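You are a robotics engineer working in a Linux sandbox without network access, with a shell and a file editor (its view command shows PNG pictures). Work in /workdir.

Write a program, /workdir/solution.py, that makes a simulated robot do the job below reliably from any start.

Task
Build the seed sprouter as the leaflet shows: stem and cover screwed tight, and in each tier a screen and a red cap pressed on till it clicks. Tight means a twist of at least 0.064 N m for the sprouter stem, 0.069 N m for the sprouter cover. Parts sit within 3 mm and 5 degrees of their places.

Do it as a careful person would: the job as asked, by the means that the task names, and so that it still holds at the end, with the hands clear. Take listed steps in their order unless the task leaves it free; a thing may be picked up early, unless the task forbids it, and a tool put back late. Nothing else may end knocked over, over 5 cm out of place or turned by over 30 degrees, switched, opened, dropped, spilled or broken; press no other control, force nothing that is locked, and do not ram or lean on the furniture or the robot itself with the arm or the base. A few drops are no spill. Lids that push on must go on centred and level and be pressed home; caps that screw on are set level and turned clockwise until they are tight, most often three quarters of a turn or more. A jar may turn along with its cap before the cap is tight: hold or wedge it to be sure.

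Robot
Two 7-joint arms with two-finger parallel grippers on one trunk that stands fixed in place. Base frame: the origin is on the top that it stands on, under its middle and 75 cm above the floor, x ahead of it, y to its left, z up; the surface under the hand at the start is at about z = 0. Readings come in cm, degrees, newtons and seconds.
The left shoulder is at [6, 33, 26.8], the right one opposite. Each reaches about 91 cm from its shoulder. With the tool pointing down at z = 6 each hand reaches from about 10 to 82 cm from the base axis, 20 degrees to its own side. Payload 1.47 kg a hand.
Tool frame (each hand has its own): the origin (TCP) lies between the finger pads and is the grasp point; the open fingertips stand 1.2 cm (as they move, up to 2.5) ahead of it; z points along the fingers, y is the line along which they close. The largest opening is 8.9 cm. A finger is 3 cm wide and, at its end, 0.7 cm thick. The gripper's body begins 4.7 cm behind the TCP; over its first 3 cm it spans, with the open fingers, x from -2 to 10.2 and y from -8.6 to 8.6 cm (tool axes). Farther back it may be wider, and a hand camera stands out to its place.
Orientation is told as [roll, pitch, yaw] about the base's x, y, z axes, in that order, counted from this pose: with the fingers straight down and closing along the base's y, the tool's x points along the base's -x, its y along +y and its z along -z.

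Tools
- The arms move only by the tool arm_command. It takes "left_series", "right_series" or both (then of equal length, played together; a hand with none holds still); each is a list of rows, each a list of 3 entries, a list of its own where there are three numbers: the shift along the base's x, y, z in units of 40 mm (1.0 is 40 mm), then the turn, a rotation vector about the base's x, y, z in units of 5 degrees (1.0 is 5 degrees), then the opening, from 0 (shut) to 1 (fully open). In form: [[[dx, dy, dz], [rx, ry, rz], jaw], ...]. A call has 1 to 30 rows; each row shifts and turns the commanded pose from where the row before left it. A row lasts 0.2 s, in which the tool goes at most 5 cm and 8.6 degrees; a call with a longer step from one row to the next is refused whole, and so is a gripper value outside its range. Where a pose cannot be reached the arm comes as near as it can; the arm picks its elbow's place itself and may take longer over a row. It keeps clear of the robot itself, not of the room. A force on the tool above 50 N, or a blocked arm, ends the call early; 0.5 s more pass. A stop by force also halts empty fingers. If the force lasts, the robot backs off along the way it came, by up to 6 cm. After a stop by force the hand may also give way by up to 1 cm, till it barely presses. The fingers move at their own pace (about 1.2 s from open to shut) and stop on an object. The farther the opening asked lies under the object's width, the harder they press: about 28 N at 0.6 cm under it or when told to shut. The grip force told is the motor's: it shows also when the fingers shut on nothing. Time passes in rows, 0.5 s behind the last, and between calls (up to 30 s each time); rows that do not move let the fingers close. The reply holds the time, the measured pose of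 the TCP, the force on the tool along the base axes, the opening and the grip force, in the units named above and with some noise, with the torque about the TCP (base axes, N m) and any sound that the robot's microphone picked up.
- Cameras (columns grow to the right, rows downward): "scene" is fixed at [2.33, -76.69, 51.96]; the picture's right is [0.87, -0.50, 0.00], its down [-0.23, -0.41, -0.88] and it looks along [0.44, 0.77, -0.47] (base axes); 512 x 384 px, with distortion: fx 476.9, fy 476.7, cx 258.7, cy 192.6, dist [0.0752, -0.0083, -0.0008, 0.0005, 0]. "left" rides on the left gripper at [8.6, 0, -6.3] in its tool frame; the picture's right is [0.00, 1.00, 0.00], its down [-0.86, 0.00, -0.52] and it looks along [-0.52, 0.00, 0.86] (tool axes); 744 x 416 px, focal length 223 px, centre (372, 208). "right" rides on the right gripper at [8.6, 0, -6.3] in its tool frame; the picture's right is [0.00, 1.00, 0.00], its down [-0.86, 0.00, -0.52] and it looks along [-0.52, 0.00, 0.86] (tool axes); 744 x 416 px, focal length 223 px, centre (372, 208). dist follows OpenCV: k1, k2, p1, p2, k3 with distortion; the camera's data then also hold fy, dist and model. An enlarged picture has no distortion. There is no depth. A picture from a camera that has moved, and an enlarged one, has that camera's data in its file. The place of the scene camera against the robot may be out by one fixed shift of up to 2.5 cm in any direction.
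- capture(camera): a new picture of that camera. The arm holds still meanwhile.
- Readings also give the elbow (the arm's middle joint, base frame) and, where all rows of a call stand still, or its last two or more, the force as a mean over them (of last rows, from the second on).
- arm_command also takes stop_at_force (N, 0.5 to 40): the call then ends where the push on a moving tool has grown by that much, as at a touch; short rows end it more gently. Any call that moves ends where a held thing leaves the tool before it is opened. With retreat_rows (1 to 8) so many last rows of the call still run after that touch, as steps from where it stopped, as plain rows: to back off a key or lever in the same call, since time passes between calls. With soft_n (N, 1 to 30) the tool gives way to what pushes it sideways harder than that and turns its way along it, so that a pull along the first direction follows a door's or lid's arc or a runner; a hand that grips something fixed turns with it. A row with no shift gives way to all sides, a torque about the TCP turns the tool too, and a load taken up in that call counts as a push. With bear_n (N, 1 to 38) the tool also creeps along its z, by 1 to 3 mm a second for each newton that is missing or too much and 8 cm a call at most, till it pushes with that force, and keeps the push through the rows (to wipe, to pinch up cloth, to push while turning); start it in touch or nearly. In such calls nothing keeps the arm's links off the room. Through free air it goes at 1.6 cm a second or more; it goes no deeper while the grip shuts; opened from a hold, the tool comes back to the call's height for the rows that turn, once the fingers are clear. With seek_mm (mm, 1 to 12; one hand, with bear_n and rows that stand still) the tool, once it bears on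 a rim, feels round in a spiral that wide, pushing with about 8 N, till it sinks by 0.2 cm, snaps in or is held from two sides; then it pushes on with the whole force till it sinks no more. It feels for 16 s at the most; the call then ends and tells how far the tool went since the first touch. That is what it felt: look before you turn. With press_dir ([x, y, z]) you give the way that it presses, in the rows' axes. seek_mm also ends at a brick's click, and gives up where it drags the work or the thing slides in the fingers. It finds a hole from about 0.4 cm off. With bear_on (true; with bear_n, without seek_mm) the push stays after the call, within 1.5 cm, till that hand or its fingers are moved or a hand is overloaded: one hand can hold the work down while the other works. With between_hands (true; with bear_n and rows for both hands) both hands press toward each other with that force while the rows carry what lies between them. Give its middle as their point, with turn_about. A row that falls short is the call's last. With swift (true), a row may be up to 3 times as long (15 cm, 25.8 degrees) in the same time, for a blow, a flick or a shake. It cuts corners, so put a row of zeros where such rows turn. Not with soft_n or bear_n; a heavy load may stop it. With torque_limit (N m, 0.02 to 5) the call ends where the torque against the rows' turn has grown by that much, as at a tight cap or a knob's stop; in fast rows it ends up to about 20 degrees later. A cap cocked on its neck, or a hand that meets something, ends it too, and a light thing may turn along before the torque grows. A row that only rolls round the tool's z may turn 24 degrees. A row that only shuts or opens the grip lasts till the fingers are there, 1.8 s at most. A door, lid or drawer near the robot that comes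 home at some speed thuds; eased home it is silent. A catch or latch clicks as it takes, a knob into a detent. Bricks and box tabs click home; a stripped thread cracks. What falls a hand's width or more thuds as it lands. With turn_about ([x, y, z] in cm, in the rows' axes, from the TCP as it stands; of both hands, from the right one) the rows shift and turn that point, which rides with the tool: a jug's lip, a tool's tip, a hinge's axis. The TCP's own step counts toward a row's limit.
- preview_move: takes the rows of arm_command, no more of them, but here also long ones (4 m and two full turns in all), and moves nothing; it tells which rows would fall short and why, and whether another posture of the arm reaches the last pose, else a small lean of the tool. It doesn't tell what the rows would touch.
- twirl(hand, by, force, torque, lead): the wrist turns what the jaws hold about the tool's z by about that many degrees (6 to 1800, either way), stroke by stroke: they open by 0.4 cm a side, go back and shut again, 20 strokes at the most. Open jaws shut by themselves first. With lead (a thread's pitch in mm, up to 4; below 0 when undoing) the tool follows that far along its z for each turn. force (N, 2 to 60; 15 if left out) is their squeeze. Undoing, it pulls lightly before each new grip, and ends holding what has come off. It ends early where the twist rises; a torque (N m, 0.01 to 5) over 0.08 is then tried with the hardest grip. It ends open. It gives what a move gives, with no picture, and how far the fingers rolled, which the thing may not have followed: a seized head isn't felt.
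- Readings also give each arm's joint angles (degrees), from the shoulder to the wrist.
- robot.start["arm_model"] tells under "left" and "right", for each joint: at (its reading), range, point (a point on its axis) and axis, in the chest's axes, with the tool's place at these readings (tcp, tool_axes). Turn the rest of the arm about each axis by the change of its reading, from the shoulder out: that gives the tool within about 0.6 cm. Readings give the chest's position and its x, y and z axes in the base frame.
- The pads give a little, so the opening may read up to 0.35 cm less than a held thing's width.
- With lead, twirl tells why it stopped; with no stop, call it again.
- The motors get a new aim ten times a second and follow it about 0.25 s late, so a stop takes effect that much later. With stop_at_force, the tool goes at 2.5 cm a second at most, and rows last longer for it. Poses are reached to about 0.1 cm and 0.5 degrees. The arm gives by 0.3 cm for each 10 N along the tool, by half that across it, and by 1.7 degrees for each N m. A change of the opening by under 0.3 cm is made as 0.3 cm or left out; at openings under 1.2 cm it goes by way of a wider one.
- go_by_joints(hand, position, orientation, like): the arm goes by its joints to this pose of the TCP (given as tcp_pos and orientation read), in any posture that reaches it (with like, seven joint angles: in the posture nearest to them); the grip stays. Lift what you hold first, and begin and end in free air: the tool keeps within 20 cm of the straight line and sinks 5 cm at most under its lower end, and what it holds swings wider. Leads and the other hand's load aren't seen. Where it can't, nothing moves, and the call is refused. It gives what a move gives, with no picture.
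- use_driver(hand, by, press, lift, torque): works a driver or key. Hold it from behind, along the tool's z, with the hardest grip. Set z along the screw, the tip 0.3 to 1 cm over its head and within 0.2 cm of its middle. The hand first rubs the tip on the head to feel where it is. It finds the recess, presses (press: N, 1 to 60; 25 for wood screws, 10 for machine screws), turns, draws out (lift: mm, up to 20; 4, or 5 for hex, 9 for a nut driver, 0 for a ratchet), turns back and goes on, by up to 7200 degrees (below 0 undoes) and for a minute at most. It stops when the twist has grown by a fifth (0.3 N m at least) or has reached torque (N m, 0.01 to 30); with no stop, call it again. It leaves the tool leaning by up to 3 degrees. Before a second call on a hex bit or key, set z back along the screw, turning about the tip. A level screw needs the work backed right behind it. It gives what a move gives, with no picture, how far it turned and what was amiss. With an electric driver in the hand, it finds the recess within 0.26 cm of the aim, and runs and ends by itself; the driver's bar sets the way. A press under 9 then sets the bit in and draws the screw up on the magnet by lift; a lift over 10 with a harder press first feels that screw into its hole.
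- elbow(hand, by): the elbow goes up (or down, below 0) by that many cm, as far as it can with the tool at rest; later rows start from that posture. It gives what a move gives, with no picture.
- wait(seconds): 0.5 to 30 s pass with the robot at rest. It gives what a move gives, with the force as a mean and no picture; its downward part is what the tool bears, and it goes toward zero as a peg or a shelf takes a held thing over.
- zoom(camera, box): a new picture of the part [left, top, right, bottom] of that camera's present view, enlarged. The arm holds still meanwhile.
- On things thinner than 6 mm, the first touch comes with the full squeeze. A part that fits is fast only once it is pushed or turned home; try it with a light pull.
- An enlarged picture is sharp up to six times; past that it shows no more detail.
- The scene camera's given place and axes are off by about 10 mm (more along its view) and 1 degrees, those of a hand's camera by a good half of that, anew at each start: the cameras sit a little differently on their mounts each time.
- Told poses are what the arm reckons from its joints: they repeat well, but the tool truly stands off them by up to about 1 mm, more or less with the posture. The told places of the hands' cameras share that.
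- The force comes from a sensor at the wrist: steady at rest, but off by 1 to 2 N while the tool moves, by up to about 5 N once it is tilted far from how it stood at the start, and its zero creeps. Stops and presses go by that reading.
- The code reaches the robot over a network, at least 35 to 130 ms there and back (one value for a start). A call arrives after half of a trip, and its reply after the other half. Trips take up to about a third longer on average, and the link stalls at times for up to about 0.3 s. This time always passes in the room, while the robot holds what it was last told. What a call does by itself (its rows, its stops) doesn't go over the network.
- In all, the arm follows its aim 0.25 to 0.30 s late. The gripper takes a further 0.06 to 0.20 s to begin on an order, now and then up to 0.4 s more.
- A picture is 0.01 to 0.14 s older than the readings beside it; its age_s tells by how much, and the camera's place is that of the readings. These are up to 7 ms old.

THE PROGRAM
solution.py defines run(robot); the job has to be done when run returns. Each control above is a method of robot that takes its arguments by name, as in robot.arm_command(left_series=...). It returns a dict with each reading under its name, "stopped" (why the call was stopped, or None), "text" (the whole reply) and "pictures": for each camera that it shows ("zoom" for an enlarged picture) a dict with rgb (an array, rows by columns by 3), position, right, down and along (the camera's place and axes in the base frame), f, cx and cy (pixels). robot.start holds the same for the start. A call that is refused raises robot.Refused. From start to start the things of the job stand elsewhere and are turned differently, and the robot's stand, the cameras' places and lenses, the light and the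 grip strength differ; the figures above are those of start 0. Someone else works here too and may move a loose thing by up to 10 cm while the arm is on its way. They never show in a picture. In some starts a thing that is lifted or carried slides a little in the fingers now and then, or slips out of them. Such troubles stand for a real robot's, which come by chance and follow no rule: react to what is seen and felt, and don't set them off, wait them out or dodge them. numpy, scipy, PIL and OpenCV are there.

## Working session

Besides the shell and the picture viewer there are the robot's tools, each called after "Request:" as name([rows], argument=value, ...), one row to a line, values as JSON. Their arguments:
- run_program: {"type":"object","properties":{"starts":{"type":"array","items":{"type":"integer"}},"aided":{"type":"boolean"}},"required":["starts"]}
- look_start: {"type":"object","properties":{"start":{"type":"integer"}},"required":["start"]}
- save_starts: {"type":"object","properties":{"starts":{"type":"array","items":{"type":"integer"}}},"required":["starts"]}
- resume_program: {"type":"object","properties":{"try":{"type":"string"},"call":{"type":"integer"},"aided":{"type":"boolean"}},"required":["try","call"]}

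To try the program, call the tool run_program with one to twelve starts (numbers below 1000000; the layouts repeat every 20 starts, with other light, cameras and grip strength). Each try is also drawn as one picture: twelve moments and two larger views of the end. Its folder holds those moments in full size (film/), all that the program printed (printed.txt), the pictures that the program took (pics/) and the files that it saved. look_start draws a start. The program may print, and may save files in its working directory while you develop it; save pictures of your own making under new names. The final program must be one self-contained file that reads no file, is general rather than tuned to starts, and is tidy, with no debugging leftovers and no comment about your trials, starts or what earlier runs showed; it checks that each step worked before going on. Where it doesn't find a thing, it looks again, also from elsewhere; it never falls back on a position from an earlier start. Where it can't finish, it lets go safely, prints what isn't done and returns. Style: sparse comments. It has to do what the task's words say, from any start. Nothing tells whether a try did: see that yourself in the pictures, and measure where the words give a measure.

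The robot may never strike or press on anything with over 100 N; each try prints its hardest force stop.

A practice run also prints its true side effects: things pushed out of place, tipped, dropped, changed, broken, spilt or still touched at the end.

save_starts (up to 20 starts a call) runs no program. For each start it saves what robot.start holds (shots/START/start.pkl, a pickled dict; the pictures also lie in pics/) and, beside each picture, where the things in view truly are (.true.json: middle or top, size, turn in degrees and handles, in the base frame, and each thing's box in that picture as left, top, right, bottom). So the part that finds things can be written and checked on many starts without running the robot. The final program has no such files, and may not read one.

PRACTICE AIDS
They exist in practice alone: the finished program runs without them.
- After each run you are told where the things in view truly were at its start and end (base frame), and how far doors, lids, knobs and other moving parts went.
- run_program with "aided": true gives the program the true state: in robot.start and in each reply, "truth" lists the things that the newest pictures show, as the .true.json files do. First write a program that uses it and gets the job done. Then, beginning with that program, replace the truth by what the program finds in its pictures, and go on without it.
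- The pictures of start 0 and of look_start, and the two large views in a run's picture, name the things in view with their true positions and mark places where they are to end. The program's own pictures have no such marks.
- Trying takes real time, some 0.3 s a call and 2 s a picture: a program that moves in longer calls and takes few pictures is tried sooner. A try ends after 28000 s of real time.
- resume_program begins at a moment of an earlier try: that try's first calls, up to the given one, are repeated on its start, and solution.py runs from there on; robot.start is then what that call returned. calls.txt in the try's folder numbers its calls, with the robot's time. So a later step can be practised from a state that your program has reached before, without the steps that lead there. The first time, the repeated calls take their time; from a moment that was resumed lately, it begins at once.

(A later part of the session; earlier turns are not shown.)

```bash
cd /workdir && cat src/a_geom.py src/b_vision.py
```

```text
"""Builds the seed sprouter: stem, three times tier, screen and cap, then the cover.

Lengths are in cm and angles in degrees. Poses are 4 x 4 matrices. A part's z is its axis, its
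origin the middle of its lower end, and its x points to its spigot or to the hole for it.
"""
import cv2
import numpy as np
from numpy.linalg import inv, norm
from scipy.optimize import least_squares
from scipy.spatial.transform import Rotation

SIDES = {"left": 1, "right": -1}
DOWN = np.diag([-1.0, 1.0, -1.0])
UP = np.array([0.0, 0.0, 1.0])


def spin(vector):
    return Rotation.from_rotvec(vector, degrees=True).as_matrix()


def rotvec(matrix):
    return Rotation.from_matrix(matrix).as_rotvec(degrees=True)


def frame(position=(0, 0, 0), axes=np.eye(3)):
    pose = np.eye(4)
    pose[:3, :3], pose[:3, 3] = axes, position
    return pose


def apply(pose, points):
    return np.asarray(points) @ pose[:3, :3].T + pose[:3, 3]


def shifted(pose, by):
    return frame(by) @ pose


def raised(pose, by):
    return shifted(pose, UP * by)


def turned(pose, angle):
    return pose @ frame(axes=spin(UP * angle))


def pointing(yaw, tilt=0.0):
    """Tool axes, fingers down; the camera lies toward yaw + 180 and a tilt raises it."""
    return spin(UP * yaw) @ spin([0, tilt, 0]) @ DOWN


def wrap(angle):
    return (angle + 180) % 360 - 180


def bearing(vector):
    return np.degrees(np.arctan2(vector[1], vector[0]))


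def heading(angle):
    return np.array([np.cos(np.radians(angle)), np.sin(np.radians(angle)), 0.0])


def unit(vector):
    return vector / np.maximum(norm(vector, axis=-1, keepdims=True), 1e-9)


def swing(axis):
    """The shortest rotation vector that takes the vertical to this axis."""
    cross = np.cross(UP, axis) + [1e-12, 0, 0]
    return cross / norm(cross) * np.degrees(np.arctan2(norm(cross), axis[2]))


def lean(pose):
    return norm(swing(pose[:3, 2]))


def apart(a, b):
    return norm(a[:2, 3] - b[:2, 3])


def circle(r, z, count=24):
    angle = np.arange(count) * 2 * np.pi / count
    return np.c_[r * np.cos(angle), r * np.sin(angle), np.full(count, z)]


def between(a, b, share):
    turn = rotvec(b[:3, :3] @ a[:3, :3].T)
    return frame(a[:3, 3] + share * (b - a)[:3, 3], spin(share * turn) @ a[:3, :3])


def difference(a, b):
    """How far two poses lie apart, in cm and in degrees."""
    return norm((b - a)[:3, 3]), norm(rotvec(b[:3, :3] @ a[:3, :3].T))


def crossing(*lines):
    """Where lines, each through two points, come closest, and by how much they miss each other."""
    across = [np.eye(3) - np.outer(unit(b - a), unit(b - a)) for a, b in lines]
    point = np.linalg.solve(sum(across), sum(m @ a for m, (a, _) in zip(across, lines)))
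    return point, sum(norm(m @ (a - point)) for m, (a, _) in zip(across, lines))


class Shape:
    """A turned part: circular edges (r, z), outer walls (r, z0, z1), opaque rings (r0, r1, z0, z1)."""

    def __init__(self, circles, walls=(), rings=()):
        self.circles, self.walls, self.rings = list(circles), list(walls), list(rings)
        self.radius = max(r for r, _ in self.circles)
        self.height = max(z for _, z in self.circles)

    def carrying(self, other, z):
        return Shape(self.circles + [(r, a + z) for r, a in other.circles],
                     self.walls + [(r, a + z, b + z) for r, a, b in other.walls],
                     self.rings + [(r, s, a + z, b + z) for r, s, a, b in other.rings])

    def surface(self):
        """Points on the part and straight below it."""
        loops = self.circles + [(r, top) for r0, r1, _, top in self.rings for r in np.arange(r1, max(r0, 0), -0.7)]
        return np.concatenate([circle(r, z, int(8 + 12 * r)) for r, top in loops for z in np.arange(top, -0.01, -1)])

    def outline(self, eye):
        """Short strokes, nine points each, along the edges that show from eye."""
        along = np.linspace(-0.45, 0.45, 9)
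        strokes = []
        for r, z in self.circles:
            count = int(14 + 7 * r)
            angle = (np.arange(count)[:, None] + along) * 2 * np.pi / count
            strokes.append(np.stack([r * np.cos(angle), r * np.sin(angle), z + 0 * angle], -1))
        for r, low, high in self.walls:
            if norm(eye[:2]) > 1.5 * r:
                count = int(4 + 2 * (high - low))
                z = low + (np.arange(count)[:, None] + 0.5 + along) * (high - low) / count
                for side in (-1, 1):
                    graze = bearing(eye) + side * np.degrees(np.arccos(r / norm(eye[:2])))
                    strokes.append(r * heading(graze) + z[..., None] * UP)
        strokes = np.concatenate(strokes)
        middle = strokes[:, 4]
        ray = middle[:, None] + unit(eye - middle)[:, None] * np.arange(0.12, 14, 0.12)[:, None]
        r, z = norm(ray[..., :2], axis=-1), ray[..., 2]
        for r0, r1, z0, z1 in self.rings:
            hit = (r > r0 + 0.02) & (r < r1 - 0.02) & (z > z0 + 0.02) & (z < z1 - 0.02)
            keep = ~hit.any(1)
            strokes, r, z = strokes[keep], r[keep], z[keep]
        return strokes


BASE = Shape([(6.5, 2.8), (6.29, 3.0), (5.08, 3.0), (4.69, 1.38), (1.2, 3.0), (1.6, 1.3), (6.5, 1.59), (6.5, 2.06)],
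             rings=[(-1, 6.5, 0, 1.3), (5.0, 6.5, 0, 2.8), (5.08, 6.3, 0, 3.0), (-1, 1.2, 0, 3.0),
                    (-1, 0.3, 0, 4.2)])
STEM = Shape([(0.7, 0.13), (0.7, 8.72), (0.49, 9.0), (0.3, 10.1), (0.2, 10.2)], [(0.7, 0.2, 8.6), (0.3, 9.1, 10.0)],
             [(-1, 0.7, 0, 8.7), (-1, 0.5, 0, 9.0), (-1, 0.3, 0, 10.1)])
TIER = Shape([(5.5, 3.0), (5.245, 3.0), (5.25, 0.28), (5.5, 0.1), (1.2, 2.84), (0.75, 3.0), (1.2, 0.3)])
SCREEN = Shape([(4.98, 0.3), (1.63, 2.17), (1.27, 2.18), (1.64, 0.3)],
               rings=[(1.27, 4.98, 0, 0.3), (1.27, 1.63, 0, 2.17)])
COVER = Shape([(5.6, 0.3), (1.48, 2.82), (1.2, 3.1), (1.48, 1.65)],
              rings=[(-1, 5.6, 0, 0.3), (-1, 1.48, 1.65, 2.82), (-1, 1.2, 0, 3.1)])
CAP = Shape([(0.8, 0.0), (0.47, 0.0), (0.8, 1.8), (0.6, 2.0)], [(0.8, 0.1, 1.7)],
            [(-1, 0.8, 0, 1.8), (-1, 0.68, 0, 2.0)])

CAMERA = frame([8.6, 0, -6.3], np.array([[0, 1, 0], [-0.856, 0, -0.517], [-0.517, 0, 0.856]]).T)
FOCAL, PICTURE = 222.8, np.array([744, 416])
WIDEST = 8.9


def finger_reach(opening):
    return 2.5 - 1.3 * max(0, (opening - 3.5) / (WIDEST - 3.5)) ** 1.7


def finger_boxes(opening):
    """The pads, their backs and the knuckles, as low and high corners in the tool frame."""
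    half, tip = opening / 2, finger_reach(opening)
    boxes = []
    for x, thick, z0, z1 in ((1.55, 0.7, tip - 3.9, tip), (1.1, 1.4, -4.7, tip - 1.4), (1.7, 3.2, -4.7, tip - 3.6)):
        boxes += [[(-x, half, z0), (x, half + thick, z1)], [(-x, -half - thick, z0), (x, -half, z1)]]
    return np.array(boxes + [[(-2.1, -6, -12), (2.1, 6, -4.7)]])


class View:
    """A picture from a hand camera, with the tool's pose and the camera's mount."""

    def __init__(self, picture, tool, mount, opening):
        self.rgb = picture["rgb"].astype(np.float32)
        self.smooth = cv2.GaussianBlur(self.rgb, (0, 0), 0.8)
        self.f, self.centre = picture["f"], np.array([picture["cx"], picture["cy"]]) - 0.5
        self.size = np.array(self.rgb.shape[1::-1])
        self.tool, self.mount, self.opening = tool, mount, opening

    @property
    def eye(self):
        return self.tool @ self.mount

    def project(self, points):
        local = apply(inv(self.eye), points)
        return local[..., :2] / np.maximum(local[..., 2:], 0.1) * self.f + self.centre

    def on_level(self, pixel, z):
        eye = self.eye
        ray = eye[:3, :3] @ np.r_[(np.asarray(pixel) - self.centre) / self.f, 1]
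        return eye[:3, 3] + ray * (z - eye[2, 3]) / min(ray[2], -1e-3)

    def scale(self, point):
        return self.f / max(apply(inv(self.eye), point)[2], 1.0)

    def sample(self, pixels):
        grid = pixels.reshape(-1, pixels.shape[-2], 2).astype(np.float32)
        colours = cv2.remap(self.smooth, grid, None, cv2.INTER_LINEAR, borderMode=cv2.BORDER_REPLICATE)
        return colours.reshape(pixels.shape[:-1] + (3,))

    def colours(self, points):
        return self.sample(self.project(points))

    def shows(self, points, margin=0.06):
        """Which points lie in the picture and not behind the gripper."""
        pixels = self.project(points)
        seen = ((pixels > 3) & (pixels < self.size - 4)).all(-1)
        start = self.mount[:3, 3]
        step = apply(inv(self.tool), points) - start + 1e-9
        for low, high in finger_boxes(self.opening):
            a, b = (low - margin - start) / step, (high + margin - start) / step
            enter, leave = np.minimum(a, b).max(-1), np.maximum(a, b).min(-1)
            seen &= (enter > leave) | (enter > 1)
        return seen


class Edges:
    """The edges that a view shows near a posed shape's outline: up to four across each stroke."""

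    def __init__(self, view, shape, pose, reach):
        self.view = view
        strokes = apply(pose, shape.outline(apply(inv(pose), view.eye[:3, 3])))
        self.total = len(strokes)
        strokes = strokes[view.shows(strokes).all(1)]
        self.points = strokes[:, 4]
        self.offset = self.weight = np.zeros((0, 4))
        self.pixels = self.normal = np.zeros((0, 2))
        if not len(strokes):
            return
        pixels = view.project(strokes)
        normal = unit(np.gradient(pixels, axis=1))[..., ::-1] * [1, -1]
        self.pixels, self.normal = pixels[:, 4], normal[:, 4]
        steps = np.arange(-np.ceil(reach) - 1.5, np.ceil(reach) + 1.6, 0.5)
        profile = view.sample(pixels[:, :, None] + normal[:, :, None] * steps[:, None]).mean(1)
        slope = norm(profile[:, 4:] - profile[:, :-4], axis=-1) / 2
        grain = min(2 * np.percentile(slope, 15), 0.8)
        before, here, after = slope[:, :-2], slope[:, 1:-1], slope[:, 2:]
        strength = np.where((here > before) & (here >= after), np.maximum(here - grain, 0), 0)
        offset = steps[3:-3] + 0.25 * (before - after) / np.minimum(before + after - 2 * here, -1e-6)
        best = np.argsort(-strength, axis=1)[:, :4]
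        strength = np.take_along_axis(strength, best, 1)
        self.offset, self.weight = np.take_along_axis(offset, best, 1), strength / (strength + 2)

    def jacobian(self, pivot):
        """Pixels across each stroke for a shift (cm) and a turn (degrees) about the pivot."""
        eye = self.view.eye
        local = apply(inv(eye), self.points)
        depth = local[:, 2:]
        pull = np.c_[self.normal, -(self.normal * local[:, :2]).sum(1, keepdims=True) / depth]
        pull = pull * self.view.f / depth @ eye[:3, :3].T
        return np.c_[pull, np.radians(np.cross(self.points - pivot, pull))]

    def matched(self, blur=1.2):
        fit = self.weight * np.exp(-0.5 * (self.offset / blur) ** 2)
        best = fit.argmax(1)[:, None]
        return np.take_along_axis(self.offset, best, 1)[:, 0], np.take_along_axis(fit, best, 1)[:, 0]


def freedom(shift, turn=(0, 0, 0), axes=np.eye(3)):
    """The spread that a fit may use: shifts along these axes and turns about them."""
    return np.kron(np.eye(2), axes) * np.r_[shift, turn]


def best_step(jacobian, offset, weight, start, spread):
    """The pose step, in units of its prior spread, that puts most strokes on an edge."""
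    rng = np.random.default_rng(0)
    size = len(start)
    jacobian, offset, weight = (a.astype(np.float32) for a in (jacobian, offset, weight))

    def fits(steps, blur):
        miss = (steps.astype(np.float32) @ jacobian.T)[..., None] - offset
        return weight * np.exp(-0.5 * np.minimum(miss / np.float32(blur), 8) ** 2)

    def score(steps, blur):
        return fits(steps, blur).max(-1).sum(-1) - 0.5 * ((steps + start) ** 2).sum(-1)

    def polish(step, blur):
        for blur in (2 * blur, 1.5 * blur, blur, blur, blur):
            fit = fits(step[None], blur)[0]
            pick = np.arange(len(fit)), fit.argmax(1)
            gain = jacobian.T * fit[pick] / blur ** 2
            step = np.linalg.solve(gain @ jacobian + np.eye(size), gain @ offset[pick] - start)
        return step

    steps = np.zeros((1, size))
    if spread:
        steps = rng.normal(size=(1200, size)) * spread
        for _ in range(5):
            blur = max(1.0, 0.3 * (steps @ jacobian.T).std(0).mean())
            steps = steps[np.argsort(-score(steps, blur))[:30]]
            kick = np.linalg.cholesky(np.cov(steps.T) + 1e-6 * np.eye(size))
            kept = steps
            steps = np.r_[kept, np.repeat(kept, 15, 0) + rng.normal(size=(450, size)) @ kick.T * 0.5]
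        steps = np.r_[kept[:8], np.zeros((1, size))]
    steps = np.array([polish(step, 0.8) for step in steps])
    return steps[score(steps, 0.8).argmax()]


def fit(views, shape, guess, spread):
    """Moves a shape onto its edges in the views. Gives its pose and the share of it that matches."""
    pose, state = guess, np.zeros(6)
    centre = UP * shape.height / 2
    for search in (1.0, 0.2, 0, 0):
        pivot = apply(pose, centre)
        size = norm(spread[:3], axis=0).max() + 0.5 * np.radians(norm(spread[3:], axis=0).max()) * shape.height
        edges = [Edges(v, shape, pose, 3 + 2.2 * search * size * v.scale(pivot)) for v in views]
        if sum(len(e.points) for e in edges) < 12:
            return pose, 0.0
        step = best_step(np.concatenate([e.jacobian(pivot) for e in edges]) @ spread,
                         np.concatenate([e.offset for e in edges]),
                         np.concatenate([e.weight for e in edges]), state, search)
        state += step
        move = spread @ step
        pose = frame(pivot + move[:3], spin(move[3:])) @ shifted(pose, -pivot)
    match = np.concatenate([Edges(v, shape, pose, 3).matched()[1] for v in views])
    return pose, float(match.sum() / max(len(match), 12))


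def calibrate(views, poses):
    """The camera's mount from the base's poses in several views. Also gives the base and the misfit."""
    seen = [inv(view.eye) @ pose @ frame(2.5 * UP) for view, pose in zip(views, poses)]

    def mount(x):
        return CAMERA @ frame(x[:3], spin(x[3:6]))

    def misses(x):
        placed = [view.tool @ mount(x) @ pose for view, pose in zip(views, seen)]
        return np.concatenate([np.r_[(p[:3, 3] - x[6:]) / 0.04, swing(p[:3, 2])[:2] / 0.15] for p in placed]
                              + [x[:6] / 0.7])

    result = least_squares(misses, np.r_[np.zeros(6), apply(poses[0], 2.5 * UP)])
    return mount(result.x), frame(result.x[6:] - 2.5 * UP), np.sqrt(np.mean(result.fun ** 2))
```

```bash
cd /workdir && cat src/c_find.py src/d_arm.py
```

```text
SHAPES = {"base": BASE, "stem": STEM, "tier": TIER, "screen": SCREEN, "cap": CAP, "cover": COVER}
BOARD_TOP, BOARD_TRIM = 0.9, 0.8
SPIGOT_RADIUS, SPIGOT_TOP = 3.6, 1.6
CELL = 0.125
AREA = np.stack(np.meshgrid(np.arange(8, 66, CELL), np.arange(-44, 44, CELL), [0.0], indexing="ij"), -1)[:, :, 0]


def redness(rgb):
    r, g, b = np.moveaxis(rgb, -1, 0)
    return (r - g - np.abs(g - b)) / (r + 20)


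def greenness(rgb):
    return (rgb[..., 1] - rgb[..., ::2].max(-1)) / (rgb[..., 1] + 20)


def whiteness(rgb):
    return rgb.min(-1) / 255


def top_view(view, z):
    """The work area at one height, seen from straight above, and where it shows."""
    shown = view.shows(AREA[::4, ::4] + z * UP, 0.2).astype(np.uint8)
    shown = cv2.resize(cv2.erode(shown, np.ones((3, 3))), AREA.shape[1::-1], interpolation=cv2.INTER_NEAREST)
    return view.colours(AREA + z * UP), shown > 0


def peaks(score, floor, count):
    top = (score >= cv2.dilate(score, np.ones((17, 17)))) & (score > floor)
    return AREA[top][np.argsort(-score[top])[:count]]


class Board:
    """The blue board's rectangle, and the zone behind it where the leaflet leans."""

    def __init__(self, views):
        blue, shown = 0, 1e-3
        for view in views:
            rgb, seen = top_view(view, BOARD_TOP)
            blue = blue + seen * (rgb[..., 2] > 0.85 * rgb[..., :2].max(-1)) * (rgb[..., 0] < rgb[..., 1])
            shown = shown + seen
        blue = blue / shown
        rows = self.longest(blue.mean(1) > 0.3 * blue.mean(1).max())
        columns = self.longest(blue[rows[0]:rows[1] + 1].mean(0) > 0.1)
        self.low = AREA[rows[0], columns[0], :2] - BOARD_TRIM
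        self.high = AREA[rows[1], columns[1], :2] + BOARD_TRIM

    @staticmethod
    def longest(flags):
        ends = np.flatnonzero(np.diff(np.r_[0, flags, 0])).reshape(-1, 2)
        return ends[np.diff(ends).argmax()] - [0, 1] if len(ends) else (0, 0)

    def outside(self, points):
        return np.maximum(self.low - points[..., :2], points[..., :2] - self.high).max(-1)

    def level(self, point):
        return BOARD_TOP * (self.outside(point) < 0)

    def before_leaflet(self, points):
        ahead = (self.high[0] + 2.5 - points[..., 0]) * 0.92 + 0.39 * points[..., 2]
        return np.maximum(np.maximum(ahead, np.abs(points[..., 1]) - 27), points[..., 2] - 28)

    def resting(self, point, radius):
        """Poses that a disc may lie in here: flat, or tipped over the board's near or far edge."""
        poses = [frame(point * [1, 1, 0] + self.level(point) * UP)]
        for over, way in ((self.low[0] - point[0], -1), (point[0] - self.high[0], 1)):
            if -0.7 < over < radius:
                angle = np.arctan2(BOARD_TOP, radius + over)
                poses.append(frame([point[0], point[1], radius * np.sin(angle)], spin([0, way * np.degrees(angle), 0])))
        return poses


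def on_table(spot, board):
    return board.before_leaflet(spot) > 0.5 and 11 < spot[0] < 65 and abs(spot[1]) < 42


def ring_scores(view, z, radii):
    """How well a circular edge of each radius fits round each spot of the work area."""
    rgb, shown = top_view(view, z)
    gx, gy = (cv2.Sobel(rgb, cv2.CV_32F, *order) / 8 for order in ((0, 1), (1, 0)))
    power = (gx ** 2 + gy ** 2).sum(-1)
    damp = shown / (power + 4 * np.median(power) + 0.1)
    cosine, sine = (gx ** 2 - gy ** 2).sum(-1) * damp, 2 * (gx * gy).sum(-1) * damp
    offsets = np.arange(-7, 7.01, CELL)
    plane = offsets[:, None] + 1j * offsets
    for radius in radii:
        ring = np.exp(-0.5 * ((np.abs(plane) - radius) / 0.13) ** 2)
        ring = ring / ring.sum() * np.exp(2j * np.angle(plane))
        yield (cv2.filter2D(cosine.astype(np.float32), -1, ring.real, borderType=cv2.BORDER_CONSTANT)
               + cv2.filter2D(sine.astype(np.float32), -1, ring.imag, borderType=cv2.BORDER_CONSTANT))


def looks_like(view, kind, pose):
    """Whether the colours at this pose are those of the kind of part."""
    def colours(r, z):
        points = apply(pose, circle(r, z))
        return view.colours(points)[view.shows(points)]

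    plate, outer = colours(3.8, 0.4), colours(5.7, 3.0)
    if len(plate) < 10:
        return False
    green = np.mean(greenness(plate) > 0.08)
    if kind == "screen":
        return green > 0.6
    if kind == "base":
        return len(outer) > 8 and np.mean((outer[:, 0] > outer[:, 2]) & (whiteness(outer) > 0.4)) > 0.45
    knob = colours(0.6, 3.1)
    knob = len(knob) > 0 and np.median(greenness(knob)) > 0.08
    return green < 0.3 and knob == (kind == "cover")


def best_fit(views, shape, guesses, spread):
    return max((fit(views, shape, guess, spread) for guess in guesses), key=lambda found: found[1])


def find_discs(view, board):
    screen, cover, floor = ring_scores(view, 0.9, (4.98, 5.6, 5.35))
    base, rim = ring_scores(view, 3.7, (6.5, 5.37))
    scores = {"base": base, "screen": screen, "cover": cover,
              "tier": (rim + cv2.dilate(floor, np.ones((5, 5)))) / 2}
    for kind, score in scores.items():
        for spot in peaks(score, 0.12, 6):
            guesses = board.resting(spot, SHAPES[kind].radius)
            if on_table(spot, board) and looks_like(view, kind, guesses[0]):
                pose, match = best_fit([view], SHAPES[kind], guesses, freedom((0.35, 0.35, 0.3), (1.5, 1.5, 0)))
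                yield kind, pose, match


def lying(middle, direction, shape):
    """The pose of a rod that lies with its upper end toward this bearing."""
    return frame(middle, spin(UP * direction) @ spin([0, 90, 0])) @ frame(-UP * shape.height / 2)


def is_lying(pose):
    return 45 < lean(pose) < 135


def middle_of(pose, shape):
    return apply(pose, UP * shape.height / 2)


def red_spots(view, z):
    """Middles of red patches of about a cap's size, taken to lie at this height."""
    mask = cv2.morphologyEx((redness(view.smooth) > 0.33).astype(np.uint8), cv2.MORPH_CLOSE, np.ones((3, 3)))
    _, _, stats, middles = cv2.connectedComponentsWithStats(mask)
    for area, pixel in zip(stats[1:, cv2.CC_STAT_AREA], middles[1:]):
        spot = view.on_level(pixel, z)
        if 1.2 < area / view.scale(spot) ** 2 < 6.5:
            yield pixel


def find_caps(view, board):
    for pixel in red_spots(view, 1.2):
        spot = view.on_level(pixel, 0.8 + board.level(view.on_level(pixel, 1.2)))
        if on_table(spot, board) and view.shows(spot + circle(1.2, 0)).all():
            yield "cap", lying(spot, 0, CAP), float(redness(view.colours(spot + circle(0.4, 0))).mean())


def bar_score(white, direction, length):
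    """How much whiter a bar of the stem's width is than the ground on either side of it."""
    offsets = np.arange(-5, 5.01, CELL)
    plane = (offsets[:, None] + 1j * offsets) * np.exp(-1j * np.radians(direction))
    means = []
    for side in (0, -1.3, 1.3):
        strip = ((np.abs(plane.real) < length / 2) & (np.abs(plane.imag - side) < 0.3)).astype(np.float32)
        means.append(cv2.filter2D(white, -1, strip / strip.sum()))
    return means[0] - np.maximum(means[1], means[2])


def find_standing_stem(views, board):
    spots = AREA[::2, ::2]
    scores = []
    for view in views:
        across = np.cross(unit((spots - view.eye[:3, 3]) * [1, 1, 0]), UP)
        score = 0
        for z in np.arange(1.5, 9.6, 1.0):
            middle, left, right = (whiteness(view.colours(spots + z * UP + s * across)) for s in (0, -1.15, 1.15))
            score = score + np.clip(middle - np.maximum(left, right), -0.1, 0.15) / 9
        scores.append(np.where(view.shows(spots) & view.shows(spots + 10 * UP), score, 1))
    score = np.min(scores, axis=0) * ((np.array(scores) < 1).sum(0) > 1) * (board.before_leaflet(spots) > 1)
    score = cv2.GaussianBlur(cv2.resize(score.astype(np.float32), AREA.shape[1::-1]), (0, 0), 1)
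    for spot in peaks(score, 0.02, 4):
        guess = frame(spot + board.level(spot) * UP)
        fits = [fit([view], STEM, guess, freedom((0.25, 0.25, 0.1), (0.3, 0.3, 0)))
                for view in views if view.shows(np.array([spot, spot + 10 * UP])).all()]
        if fits:
            yield "stem", max(fits, key=lambda found: found[1])[0], np.mean([match for _, match in fits])


def find_lying_stem(view, board):
    rgb, shown = top_view(view, 1.3)
    directions = np.arange(0, 180, 7.5)
    scores = np.array([bar_score(whiteness(rgb), direction, 8.5) for direction in directions])
    for spot in peaks(scores.max(0) * shown * (board.before_leaflet(AREA) > 0), 0.06, 3):
        row, column = np.round((spot - AREA[0, 0])[:2] / CELL).astype(int)
        direction = directions[scores[:, row, column].argmax()]
        guesses = [lying(spot + 0.6 * heading(way) + (board.level(spot) + 0.7) * UP, way, STEM)
                   for way in (direction, direction + 180)]
        yield ("stem",) + best_fit([view], STEM, guesses, freedom((0.5, 0.5, 0.3), (2, 2, 3)))


def behind_stack(view, point, base, height):
    sight = np.linspace(point, view.eye[:3, 3], 80) - base[:3, 3]
    return np.any((norm(sight[:, :2], axis=1) < 5) & (sight[:, 2] < height))


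def find_parts(views, board, base, height):
    """The base, and the loose parts by kind, the surest first. height is that of the stack on the base."""
    parts = {kind: [] for kind in SHAPES}

    def collect(found, floor, gap, rivals):
        for kind, pose, match in sorted(found, key=lambda item: -item[2]):
            if match > floor and all(apart(pose, other) > gap for rival in rivals for other in parts[rival]):
                parts[kind].append(pose)

    discs = ("base", "tier", "screen", "cover")
    collect([found for view in views for found in find_discs(view, board)], 0.33, 5, discs)
    base = (parts["base"] + [base])[0]
    collect([found for view in views for found in find_caps(view, board)
             if not behind_stack(view, middle_of(found[1], CAP), base, height)], 0, 1.2, ["cap"])
    if height < STEM.height:
        collect(find_standing_stem(views, board), 0.55, 5, discs + ("stem",))
        if not parts["stem"]:
            collect([found for view in views for found in find_lying_stem(view, board)], 0.5, 2, ["stem"])
    del parts["base"]
    return base, {kind: [pose for pose in poses if apart(pose, base) > 6.5 or is_lying(pose)]
                  for kind, poses in parts.items()}


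def spigot_score(view, tops):
    """High where a small white ring with a dark bore lies."""
    bore, ring = (view.colours(tops[:, None] + circle(r, 0, 12)).mean(-1) for r in (0.09, 0.27))
    return (np.sort(ring, 1)[:, :8].mean(1) - bore.mean(1)) / (ring.mean(1) + 30) * view.shows(tops)


def hole_score(view, middles):
    """High where a round gap lies in the green plate."""
    inner, outer = (view.colours(middles[:, None] + circle(r, 0, 16)) for r in (0.42, 0.64))
    step = np.clip(greenness(outer) - greenness(inner), -0.1, 0.4)
    return step.mean(1) * (np.median(greenness(inner), axis=1) < 0.15) * view.shows(middles)


def find_mark(view, kind, pose, within=180):
    """Turns a tier's or screen's pose so that its x points to the spigot or hole. None if unseen."""
    angles = np.arange(-within, within, 0.5)
    ring = SPIGOT_RADIUS * np.array([heading(angle) for angle in angles])
    scorer, z, floor = (spigot_score, SPIGOT_TOP, 0.15) if kind == "tier" else (hole_score, 0.3, 0.1)
    score = scorer(view, apply(pose, ring + z * UP))
    if score.max() < floor:
        return None
    best = angles[score.argmax()]
    weight = np.maximum(score - 0.6 * score.max(), 0) * (np.abs(wrap(angles - best)) < 8)
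    return turned(pose, best + np.average(wrap(angles - best), weights=weight))


def locate_cap(views, near, reach=2.5):
    """The pose of a cap that two views show within reach of this point, at about its height, or None."""
    rays = [[(view.eye[:3, 3], view.on_level(pixel, near[2])) for pixel in red_spots(view, near[2])] for view in views]
    middles = [crossing(first, second) for first in rays[0] for second in rays[1]]
    middles = [middle for middle, miss in middles
               if miss < 0.6 and norm((middle - near)[:2]) < reach and -1.5 < middle[2] - near[2] < 3]
    if not middles:
        return None
    middle = min(middles, key=lambda middle: norm(middle - near))
    fits = [fit(views, CAP, lying(middle, direction, CAP), freedom((0.08, 0.08, 0.15), (0, 0, 9)))
            for direction in range(0, 360, 30)]
    fits += [fit(views, CAP, frame(middle, axes) @ frame(-UP), freedom((0.08, 0.08, 0.15), (1, 1, 0)))
             for axes in (np.eye(3), DOWN)]
    pose, match = max(fits, key=lambda found: found[1])
    return pose if match > 0.35 else None


TRAVEL_HEIGHT = 23.0
WRIST = 24.7
BUMP = 7


class Trouble(Exception):
    """Something went wrong that a fresh look and another try may mend."""


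def camera_side(tool):
    return bearing(tool[:3, 1]) + 90


class Arm:
    """One arm with its hand and camera. aim is the pose that it was last told to take."""

    def __init__(self, robot, name, readings):
        self.robot, self.name, self.side, self.readings = robot, name, SIDES[name], readings
        self.shoulder = np.add(robot.start["arm_model"][name]["point"][0], robot.start["chest position"])
        self.aim, self.opening, self.mount = self.pose, WIDEST, CAMERA
        self.camera_shift = robot.start["pictures"][name]["position"] - (self.pose @ CAMERA)[:3, 3]
        self.parked, self.load, self.clicked = False, None, False

    def reading(self, name):
        return np.array(self.readings[f"{self.name}_{name}"])

    @property
    def pose(self):
        axes = Rotation.from_euler("xyz", self.reading("orientation"), degrees=True).as_matrix()
        return frame(self.reading("tcp_pos"), axes @ DOWN)

    @property
    def width(self):
        return float(self.reading("grip_width"))

    def call(self, control, **arguments):
        try:
            reply = getattr(self.robot, control)(**arguments)
        except self.robot.Refused as refusal:
            raise Trouble(f"{control} was refused: {refusal}")
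        self.readings.update(reply)
        sounds = " ".join(line for line in reply["text"].splitlines() if line.startswith("heard"))
        self.clicked |= "snap" in sounds or "click" in sounds
        return reply

    def posture(self, tool):
        """The wrist's bearing and distance from the shoulder, and the hand's roll against the arm."""
        wrist = tool[:3, 3] - WRIST * tool[:3, 2] - self.shoulder
        return bearing(wrist), wrist, wrap(camera_side(tool) - bearing(wrist))

    def ease(self, tool):
        """1 where the arm takes this pose with room to spare, 0 at the limit of its reach."""
        _, wrist, roll = self.posture(tool)
        return min((158 - abs(roll)) / 40, (norm(wrist[:2]) - 19) / 8, (64 - norm(wrist)) / 8, 1)

    def play(self, poses, **options):
        rows = [[((b - a)[:3, 3] / 4).tolist(), (rotvec(b[:3, :3] @ a[:3, :3].T) / 5).tolist(), self.opening / WIDEST]
                for a, b in zip([self.aim] + poses, poses)]
        reply = self.call("arm_command", **{self.name + "_series": rows}, **options)
        self.aim, self.parked = poses[-1], False
        return reply

    def move(self, goal, step=4.0, touch=None):
        """Goes straight to a pose, step cm a row. Tells whether a push of touch newtons ended the move."""
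        start = self.aim
        distance, angle = difference(start, goal)
        count = int(max(distance / step, angle / 6)) + 1
        path = [between(start, goal, (i + 1) / count) for i in range(count)] + [goal]
        for first in range(0, len(path), 30):
            stopped = self.play(path[first:first + 30], **({"stop_at_force": touch} if touch else {}))["stopped"]
            if stopped and "as much as was asked" in stopped:
                line = (goal - start)[:3, 3]
                self.aim = between(start, goal, (self.pose - start)[:3, 3] @ line / (line @ line + 1e-9))
                return True
            if stopped:
                self.aim = self.pose
                raise Trouble(stopped)
        if not touch:
            self.check_arrival()
        return False

    def check_arrival(self):
        distance, angle = difference(self.pose, self.aim)
        if distance > 0.7 or angle > 3:
            self.aim = self.pose
            raise Trouble(f"the {self.name} arm fell short of its aim")

    def approach(self, goal, step=0.5):
        if self.move(goal, step, BUMP):
            raise Trouble(f"the {self.name} hand met something on its way")
        self.check_arrival()

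    def rise(self):
        if self.aim[2, 3] < TRAVEL_HEIGHT - 0.5:
            self.move(raised(self.aim, TRAVEL_HEIGHT - self.aim[2, 3]), 2.5)

    def travel(self, goal):
        """Goes over everything on the table, and ends at the goal or high above it."""
        self.rise()
        goal = raised(goal, max(TRAVEL_HEIGHT - goal[2, 3], 0))
        azimuth, _, roll = self.posture(goal)
        angles = Rotation.from_matrix(goal[:3, :3] @ DOWN).as_euler("xyz", degrees=True)
        like = [-self.side * float(azimuth), -10, 0, 110, 0, 80, self.side * float(roll)]
        stopped = self.call("go_by_joints", hand=self.name, position=goal[:3, 3].tolist(),
                            orientation=angles.tolist(), like=like)["stopped"]
        self.aim, self.parked = self.pose if stopped else goal, False
        if stopped:
            raise Trouble(stopped)
        self.check_arrival()

    def park(self):
        if not self.parked:
            self.travel(frame([25, 55 * self.side, 35], pointing(-90 * self.side)))
            self.parked = True

    def grip(self, opening):
        if opening != self.opening:
            self.opening = opening
            self.play([self.aim])
        return self.width

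    def release(self, opening):
        self.load = None
        self.grip(opening)

    def seek(self):
        """Feels round for the hole under the held part."""
        self.play([self.aim] * 6, bear_n=8, seek_mm=3, press_dir=[0, 0, -1])
        self.aim = raised(self.pose, -0.25)

    def zoom(self, box):
        picture = self.call("zoom", camera=self.name, box=[int(edge) for edge in box])["pictures"]["zoom"]
        axes = np.transpose([picture[axis] for axis in ("right", "down", "along")]) @ inv(CAMERA[:3, :3])
        axes = Rotation.from_matrix(axes).as_matrix()
        tool = frame(picture["position"] - self.camera_shift - axes @ CAMERA[:3, 3], axes)
        return View(picture, tool, self.mount, self.width)

    def look(self, pose, shape, margin=1.0):
        """An enlarged view of a shape at this pose."""
        points = apply(pose, np.concatenate([circle(r + margin, z + up * margin)
                                             for r, z in shape.circles for up in (-0.5, 0.5)]))
        local = apply(inv(self.pose @ self.mount), points)
        pixels = np.clip(local[:, :2] / np.maximum(local[:, 2:], 1) * FOCAL + PICTURE / 2, 0, PICTURE)
        half = np.maximum(np.ptp(pixels, axis=0) / 2, 35)
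        middle = np.clip((pixels.min(0) + pixels.max(0)) / 2, half, PICTURE - half)
        return self.zoom(np.r_[middle - half, middle + half])

    def viewpoint(self, point, side, tilt=22, off=0, height=TRAVEL_HEIGHT):
        """The tool's pose, camera toward this side, from which the point lies off the picture's middle."""
        tool = frame(UP * height, pointing(side + 180, tilt))
        eye = tool @ self.mount
        ray = tool[:3, :3] @ spin([0, off, 0]) @ self.mount[:3, 2]
        return shifted(tool, point - eye[:3, 3] - ray * (point[2] - eye[2, 3]) / ray[2])
```

```bash
cd /workdir && cat src/e_bench.py; sed -n 1,260p src/f_job.py
```

```text
SEQUENCE = ["stem"] + ["tier", "screen", "cap"] * 3 + ["cover"]
TIER_PITCH, STEM_TOP = 3.0, 13.2
SEATS = {"stem": 3.0, "tier": 3.0, "screen": 3.3, "cap": 3.6, "cover": 3.0}
TO_ROBOT = 180


def hand_boxes(opening):
    """The fingers, the camera, its bracket and the wrist."""
    return np.r_[finger_boxes(opening), [[(7, -2.5, -9), (10.2, 2.5, -4.7)], [(2, -2, -14), (10.2, 2, -8)],
                                         [(-5.5, -5, -30), (5, 5, -9)]]]


def room(tool, opening, points):
    """The least gap between the hand and these points."""
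    local = apply(inv(tool), points)
    local = local[(np.abs(local[:, :2]) < 13).all(1)]
    return min(np.maximum(low - local, local - high).max(1).min(initial=3) for low, high in hand_boxes(opening))


class Bench:
    """What is known of the table: the board, the loose parts and the stack on the base."""

    def __init__(self, board, base):
        self.board, self.base = board, base
        self.parts = {}
        self.stack = []
        self.facing = TO_ROBOT

    @property
    def level(self):
        return self.stack.count("cap")

    def take(self, kind):
        """Takes the loose part of this kind that lies nearest to the base off the list."""
        poses = self.parts[kind]
        if not poses:
            raise Trouble(f"no loose {kind} was found")
        wanted = SEQUENCE.count(kind) - self.stack.count(kind)
        return poses.pop(int(np.argmin([apart(pose, self.base) for pose in poses[:wanted]])))

    def seat(self, kind):
        return SEATS[kind] + TIER_PITCH * self.level

    def place(self, kind):
        """Where the next part of this kind belongs."""
        facing = self.facing if kind in ("screen", "cap") else TO_ROBOT
        offset = SPIGOT_RADIUS * heading(facing) * (kind == "cap")
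        return frame(self.base[:3, 3] + offset + UP * self.seat(kind), spin(UP * facing))

    def stack_shape(self):
        shape = BASE.carrying(STEM, SEATS["stem"]) if self.stack else BASE
        for kind, part in (("tier", TIER), ("screen", SCREEN)):
            if kind in self.stack:
                shape = shape.carrying(part, SEATS[kind] + TIER_PITCH * (self.stack.count(kind) - 1))
        return shape

    def obstacles(self, floor):
        """Points on all that stands higher than the floor: parts, stack, peg, board, leaflet and robot."""
        low, high = self.board.low, self.board.high
        points = [apply(self.base, self.stack_shape().surface())]
        points += [apply(pose, SHAPES[kind].surface()) for kind, poses in self.parts.items() for pose in poses]
        points += [circle(7.5, z, 40) + [6, 33 * side, 0] for z in range(30) for side in (-1, 1)]
        points += [circle(0.3, z, 8) + [(low[0] + high[0]) / 2 + 9.5, 0, 0] for z in (1.3, 2.1)]
        points.append([(high[0] + 2.5 + 0.42 * z, y, z) for y in range(-26, 40) for z in range(28 if y < 19 else 8)])
        top = np.mgrid[low[0]:high[0]:75j, low[1]:high[1]:150j, BOARD_TOP:BOARD_TOP:1j].reshape(3, -1).T
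        points = np.concatenate(points + [top[self.board.outside(top) > -2]])
        return points[points[:, 2] > floor + 0.45]

    def free_spots(self):
        """Spots on the board with the gap round each."""
        low, high = self.board.low + 6, self.board.high - 6
        spots = np.mgrid[low[0]:high[0]:7j, low[1]:high[1]:21j, BOARD_TOP:BOARD_TOP:1j].reshape(3, -1).T
        points = self.obstacles(0.6)
        return [(spot, norm(points[:, :2] - spot[:2], axis=1).min()) for spot in spots]


TRIES = 6
SWEEP_SHIFTS = (0, -7, 7)
MARKED, THREADED = ("tier", "screen"), ("stem", "cover")
TWIST, THREAD_LEAD = 0.11, 1.0


class Hold:
    """How a part is held: its width, and where its axis passes the fingertips, in height and along the tool's x."""

    def __init__(self, width, opening, tip, offset=0.0, tilt=0.0, slack=0.3):
        self.width, self.opening, self.tip, self.offset, self.tilt = width, opening, tip, offset, tilt
        self.slack = slack

    def grasp(self, side=0.0):
        """The tool's pose in the part's frame, with the camera toward this side."""
        axes = pointing(side + 180, self.tilt)
        return frame(UP * self.tip - axes @ [self.offset, 0, finger_reach(0)], axes)


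HOLDS = {"stem": Hold(1.4, 3.0, 5.6, slack=0.65), "tier": Hold(2.4, 3.6, 1.4, 0.3, 24),
         "screen": Hold(3.25, 4.4, 1.3, 0.3, 24), "cap": Hold(1.6, 2.2, 1.1, 0.4, slack=0.5),
         "cover": Hold(3.0, 4.4, 1.5, slack=0.85)}
ROD_OPENING = 2.7


def rod_grasp(kind, turn=0, offset=0.0, aside=0.0, tilt=0):
    """A grasp from above on a lying rod, turned against its axis, with its middle off the tool's axis."""
    shape, slope = SHAPES[kind], np.sin(np.radians(tilt))
    hold = Hold(0, 0, 0.2 - shape.radius + 1.55 * abs(slope) + offset * slope, offset, tilt)
    return frame(UP * shape.height / 2, spin([0, -90, 0])) @ hold.grasp(180 + turn) @ frame([0, aside, 0])


def grasps(kind, pose):
    """The grasps that lead on to a part's place, and those that only serve to move it to a better spot."""
    hold = HOLDS[kind]
    if is_lying(pose):
        others = [rod_grasp(kind, turn, offset, aside, tilt)
                  for turn in ((0, 180, 90, -90) if kind == "cap" else (0, 180))
                  for tilt in (0, -15, 15) for aside in (0, -0.3, 0.3) for offset in (0, -1.1, 1.1, -1.6, 1.6)
                  if offset * tilt <= 0 and (turn % 180 == 0 or aside == 0 and abs(offset) < 1.5)]
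        return [rod_grasp(kind, offset=hold.tip - SHAPES[kind].height / 2 - 1.7)], others
    around = [hold.grasp(side) for side in range(0, 360, 15)]
    return [hold.grasp(side) for side in range(-75, 76, 5)] if kind in MARKED else around, around


def opening_for(kind, pose):
    return ROD_OPENING if is_lying(pose) else HOLDS[kind].opening


def clearance(tool, opening, points):
    return 1.5 * room(tool, opening, points) - 0.3


def first_good(choices, rate):
    """The first choice that rates well, or else the best."""
    ratings = []
    for choice in choices:
        ratings.append(rate(choice))
        if ratings[-1] > 0.7:
            break
    return choices[np.argmax(ratings)]


def measure(views, kind, guess, spread, floor=0.35):
    pose, match = fit(views, SHAPES[kind], guess, spread)
    if match < floor:
        raise Trouble(f"the {kind} is not where it was expected")
    return pose


def with_mark(view, kind, pose, within):
    marked = find_mark(view, kind, pose, within) if kind in MARKED else pose
    if marked is None:
        raise Trouble(f"the {kind}'s spigot or hole does not show")
    return marked


class Job:
    def __init__(self, robot):
        readings = dict(robot.start)
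        self.arms = [Arm(robot, name, readings) for name in SIDES]
        self.bench = None
        self.fastened = False

    def other(self, arm):
        return self.arms[arm is self.arms[0]]

    def go(self, arm, goal):
        self.other(arm).park()
        arm.travel(goal)

    # Looking

    def sweep(self, shift=0.0):
        """Overlapping views of the whole table from both hands."""
        views = []
        for arm in self.arms:
            arm.grip(WIDEST)
            for y in (32, 10):
                axes = pointing(-90 * arm.side, 14)
                self.go(arm, frame([36 + shift, y * arm.side, 40] - axes @ CAMERA[:3, 3], axes))
                views.append((arm, arm.zoom([150, 6, 594, 254])))
        return views

    def calibrate(self, arm, base):
        """Finds how the hand's camera sits on its mount, from views of the base."""
        views, poses = [], []
        for roll, tilt, off in ((135, -20, 0), (110, 15, 22), (50, 28, -5), (-15, 22, 14), (-75, -15, 0), (-130, 28, 0)):
            side = bearing(base[:3, 3] - arm.shoulder) + roll * arm.side
            tool = arm.viewpoint(apply(base, 2 * UP), side, tilt, off)
            if arm.ease(tool) > 0:
                self.go(arm, tool)
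                view = arm.look(base, BASE, 2.0)
                pose, match = fit([view], BASE, base, freedom((0.8, 0.8, 0.8), (1, 1, 0)))
                if match > 0.4:
                    views.append(view)
                    poses.append(pose)
        if len(views) < 4:
            raise Trouble("the base does not show well enough")
        mount, base, misfit = calibrate(views, poses)
        if misfit > 2.5:
            raise Trouble("the views of the base do not agree")
        arm.mount = mount
        return base

    def prepare(self):
        for shift in SWEEP_SHIFTS:
            try:
                views = self.sweep(shift)
                board = Board([view for _, view in views])
                bases = [found for _, view in views for found in find_discs(view, board) if found[0] == "base"]
                if not bases:
                    raise Trouble("the base was not found")
                base = max(bases, key=lambda found: found[2])[1]
                for arm in self.arms[::-1]:
                    base = self.calibrate(arm, base)
                self.bench = Bench(board, base)
                return self.take_stock(views)
            except Trouble as trouble:
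                print(f"Looking again: {trouble}.")
        raise Trouble("the base could not be measured")

    def take_stock(self, views):
        for arm, view in views:
            view.mount = arm.mount
        views = [view for _, view in views]
        bench = self.bench
        bench.board = Board(views)
        bench.base, bench.parts = find_parts(views, bench.board, bench.base, bench.stack_shape().height)

    def look_down(self, pose, shape, sideways=(0,), arm=None):
        """Views from above with the hand that gets there most easily."""
        point = middle_of(pose, shape)
        arm, tool = max(((arm, arm.viewpoint(point, side)) for arm in ([arm] if arm else self.arms)
                         for side in range(0, 360, 30)),
                        key=lambda way: way[0].ease(way[1]) + 0.01 * way[0].side * point[1]
                        - 0.001 * abs(way[0].posture(way[1])[2]))
        self.go(arm, shifted(tool, tool[:3, 1] * sideways[0]))
        arm.grip(WIDEST)
        views = []
        for shift in sideways:
            if views:
                arm.move(shifted(tool, tool[:3, 1] * shift))
            views.append(arm.look(pose, shape, 1.5))
        return views

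    def inspect(self, kind, pose):
        """The pose of a loose part from a closer look."""
        shape = SHAPES[kind]
        if kind == "cap":
            pose = locate_cap(self.look_down(pose, shape, (-5, 5)), middle_of(pose, shape))
            if pose is None:
                raise Trouble("the cap is not where it was expected")
            return pose
        views = self.look_down(pose, shape)
        turn = (1, 1, 4) if is_lying(pose) else (2, 2, 0)
        return with_mark(views[0], kind, measure(views, kind, pose, freedom((0.3, 0.3, 0.2), turn)), 180)

    def sight_stack(self, arm):
        """Measures the stack from where the hand is now."""
        bench, shape = self.bench, self.bench.stack_shape()
        view = arm.look(bench.base, shape)
        pose, match = fit([view], shape, frame(bench.base[:3, 3]), freedom((0.4, 0.4, 0.25), (0.3, 0.3, 0)))
        if match < 0.3:
            raise Trouble("the base is not where it was expected")
        height = max(bench.seat("screen"), 3.0)
        bench.base = frame(apply(pose, UP * height) - UP * height)
        return view

    def sight_spigot(self, view):
        bench = self.bench
        tier = turned(bench.place("tier"), bench.facing - TO_ROBOT)
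        tier = find_mark(view, "tier", tier, 15)
        if tier is not None:
            bench.facing = bearing(tier[:3, 0])

    def in_hand(self, arm):
        """Measures how the held part sits in the fingers."""
        kind, grasp = arm.load
        guess = arm.pose @ inv(grasp)
        view = arm.look(guess, SHAPES[kind], 0.8)
        pose = measure([view], kind, guess, freedom((0.25, 0.1, 0.25), (1.5, 4, 1.5), view.tool[:3, :3]), 0.3)
        return inv(with_mark(view, kind, pose, 25)) @ view.tool

    # Handling

    def best_grasp(self, kind, pose, points, onward):
        """Rating, arm and grasp of the best way to take a part. A rating of 0 leaves little to spare."""
        place, ways = self.bench.place(kind), []
        for grasp in grasps(kind, pose)[not onward]:
            gap = clearance(pose @ grasp, opening_for(kind, pose), points)
            for arm in self.arms:
                rating = min(gap, arm.ease(pose @ grasp))
                if onward and kind in MARKED:
                    rating = min(rating, arm.ease(place @ grasp), 1.3 - abs(wrap(camera_side(grasp))) / 70)
                ways.append((rating + 0.002 * arm.side * pose[1, 3] + 0.05 * (not arm.parked), arm, grasp))
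        return max(ways, key=lambda way: way[0])

    def choose_grasp(self, kind, pose):
        """The arm and grasp for a part, and whether they lead on to its place."""
        points = self.bench.obstacles(apply(pose, SHAPES[kind].surface())[:, 2].min())
        ways = [self.best_grasp(kind, pose, points, True) + (True,)]
        if ways[0][0] < 0.15:
            ways.append(self.best_grasp(kind, pose, points, False) + (False,))
        rating, arm, grasp, onward = max(ways, key=lambda way: way[0] + 0.1 * way[3])
        if rating < -0.35:
            raise Trouble(f"no way to grasp the {kind} was found")
        return arm, grasp, onward

    def pick(self, arm, kind, pose, grasp):
        shape, opening = SHAPES[kind], opening_for(kind, pose)
        hover = 3.0 if is_lying(pose) else shape.height - HOLDS[kind].tip + 1.6
        self.go(arm, pose @ grasp)
        arm.grip(opening)
        arm.approach(raised(pose @ grasp, hover), 2.0)
        view = arm.look(pose, shape)
        turn = (0, 0, 4) if is_lying(pose) else (1, 1, 0)
        pose = with_mark(view, kind, measure([view], kind, pose, freedom((0.2, 0.2, 0.08), turn)), 10)
        arm.move(raised(pose @ grasp, hover))
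        arm.approach(pose @ grasp, 0.3)
        width = arm.grip(0)
        if not -0.4 < width - HOLDS[kind].width < 0.6:
            arm.release(opening)
            raise Trouble(f"the fingers did not close on the {kind}")
        arm.load = kind, grasp
        arm.move(raised(arm.aim, 3), 0.8)

    def put_down(self, arm):
        """Sets the held part on a free spot of the board and gives its pose."""
        kind, grasp = arm.load
        shape = SHAPES[kind]
        on_side = abs(grasp[2, 2]) < 0.7
        points = self.bench.obstacles(BOARD_TOP)
        spots = sorted(self.bench.free_spots(),
                       key=lambda free: 0.03 * norm(free[0][:2] - arm.aim[:2, 3]) - min(free[1] - shape.radius, 6))
        poses = [lying(spot + UP * shape.radius, angle, shape) if on_side else turned(frame(spot), angle)
                 for spot, _ in spots[:8] for angle in range(0, 360, 30)]
        pose = first_good(poses, lambda pose: min(arm.ease(pose @ grasp), clearance(pose @ grasp, 4.5, points),
                                                  self.best_grasp(kind, pose, points, True)[0]))
        self.go(arm, pose @ grasp)
```

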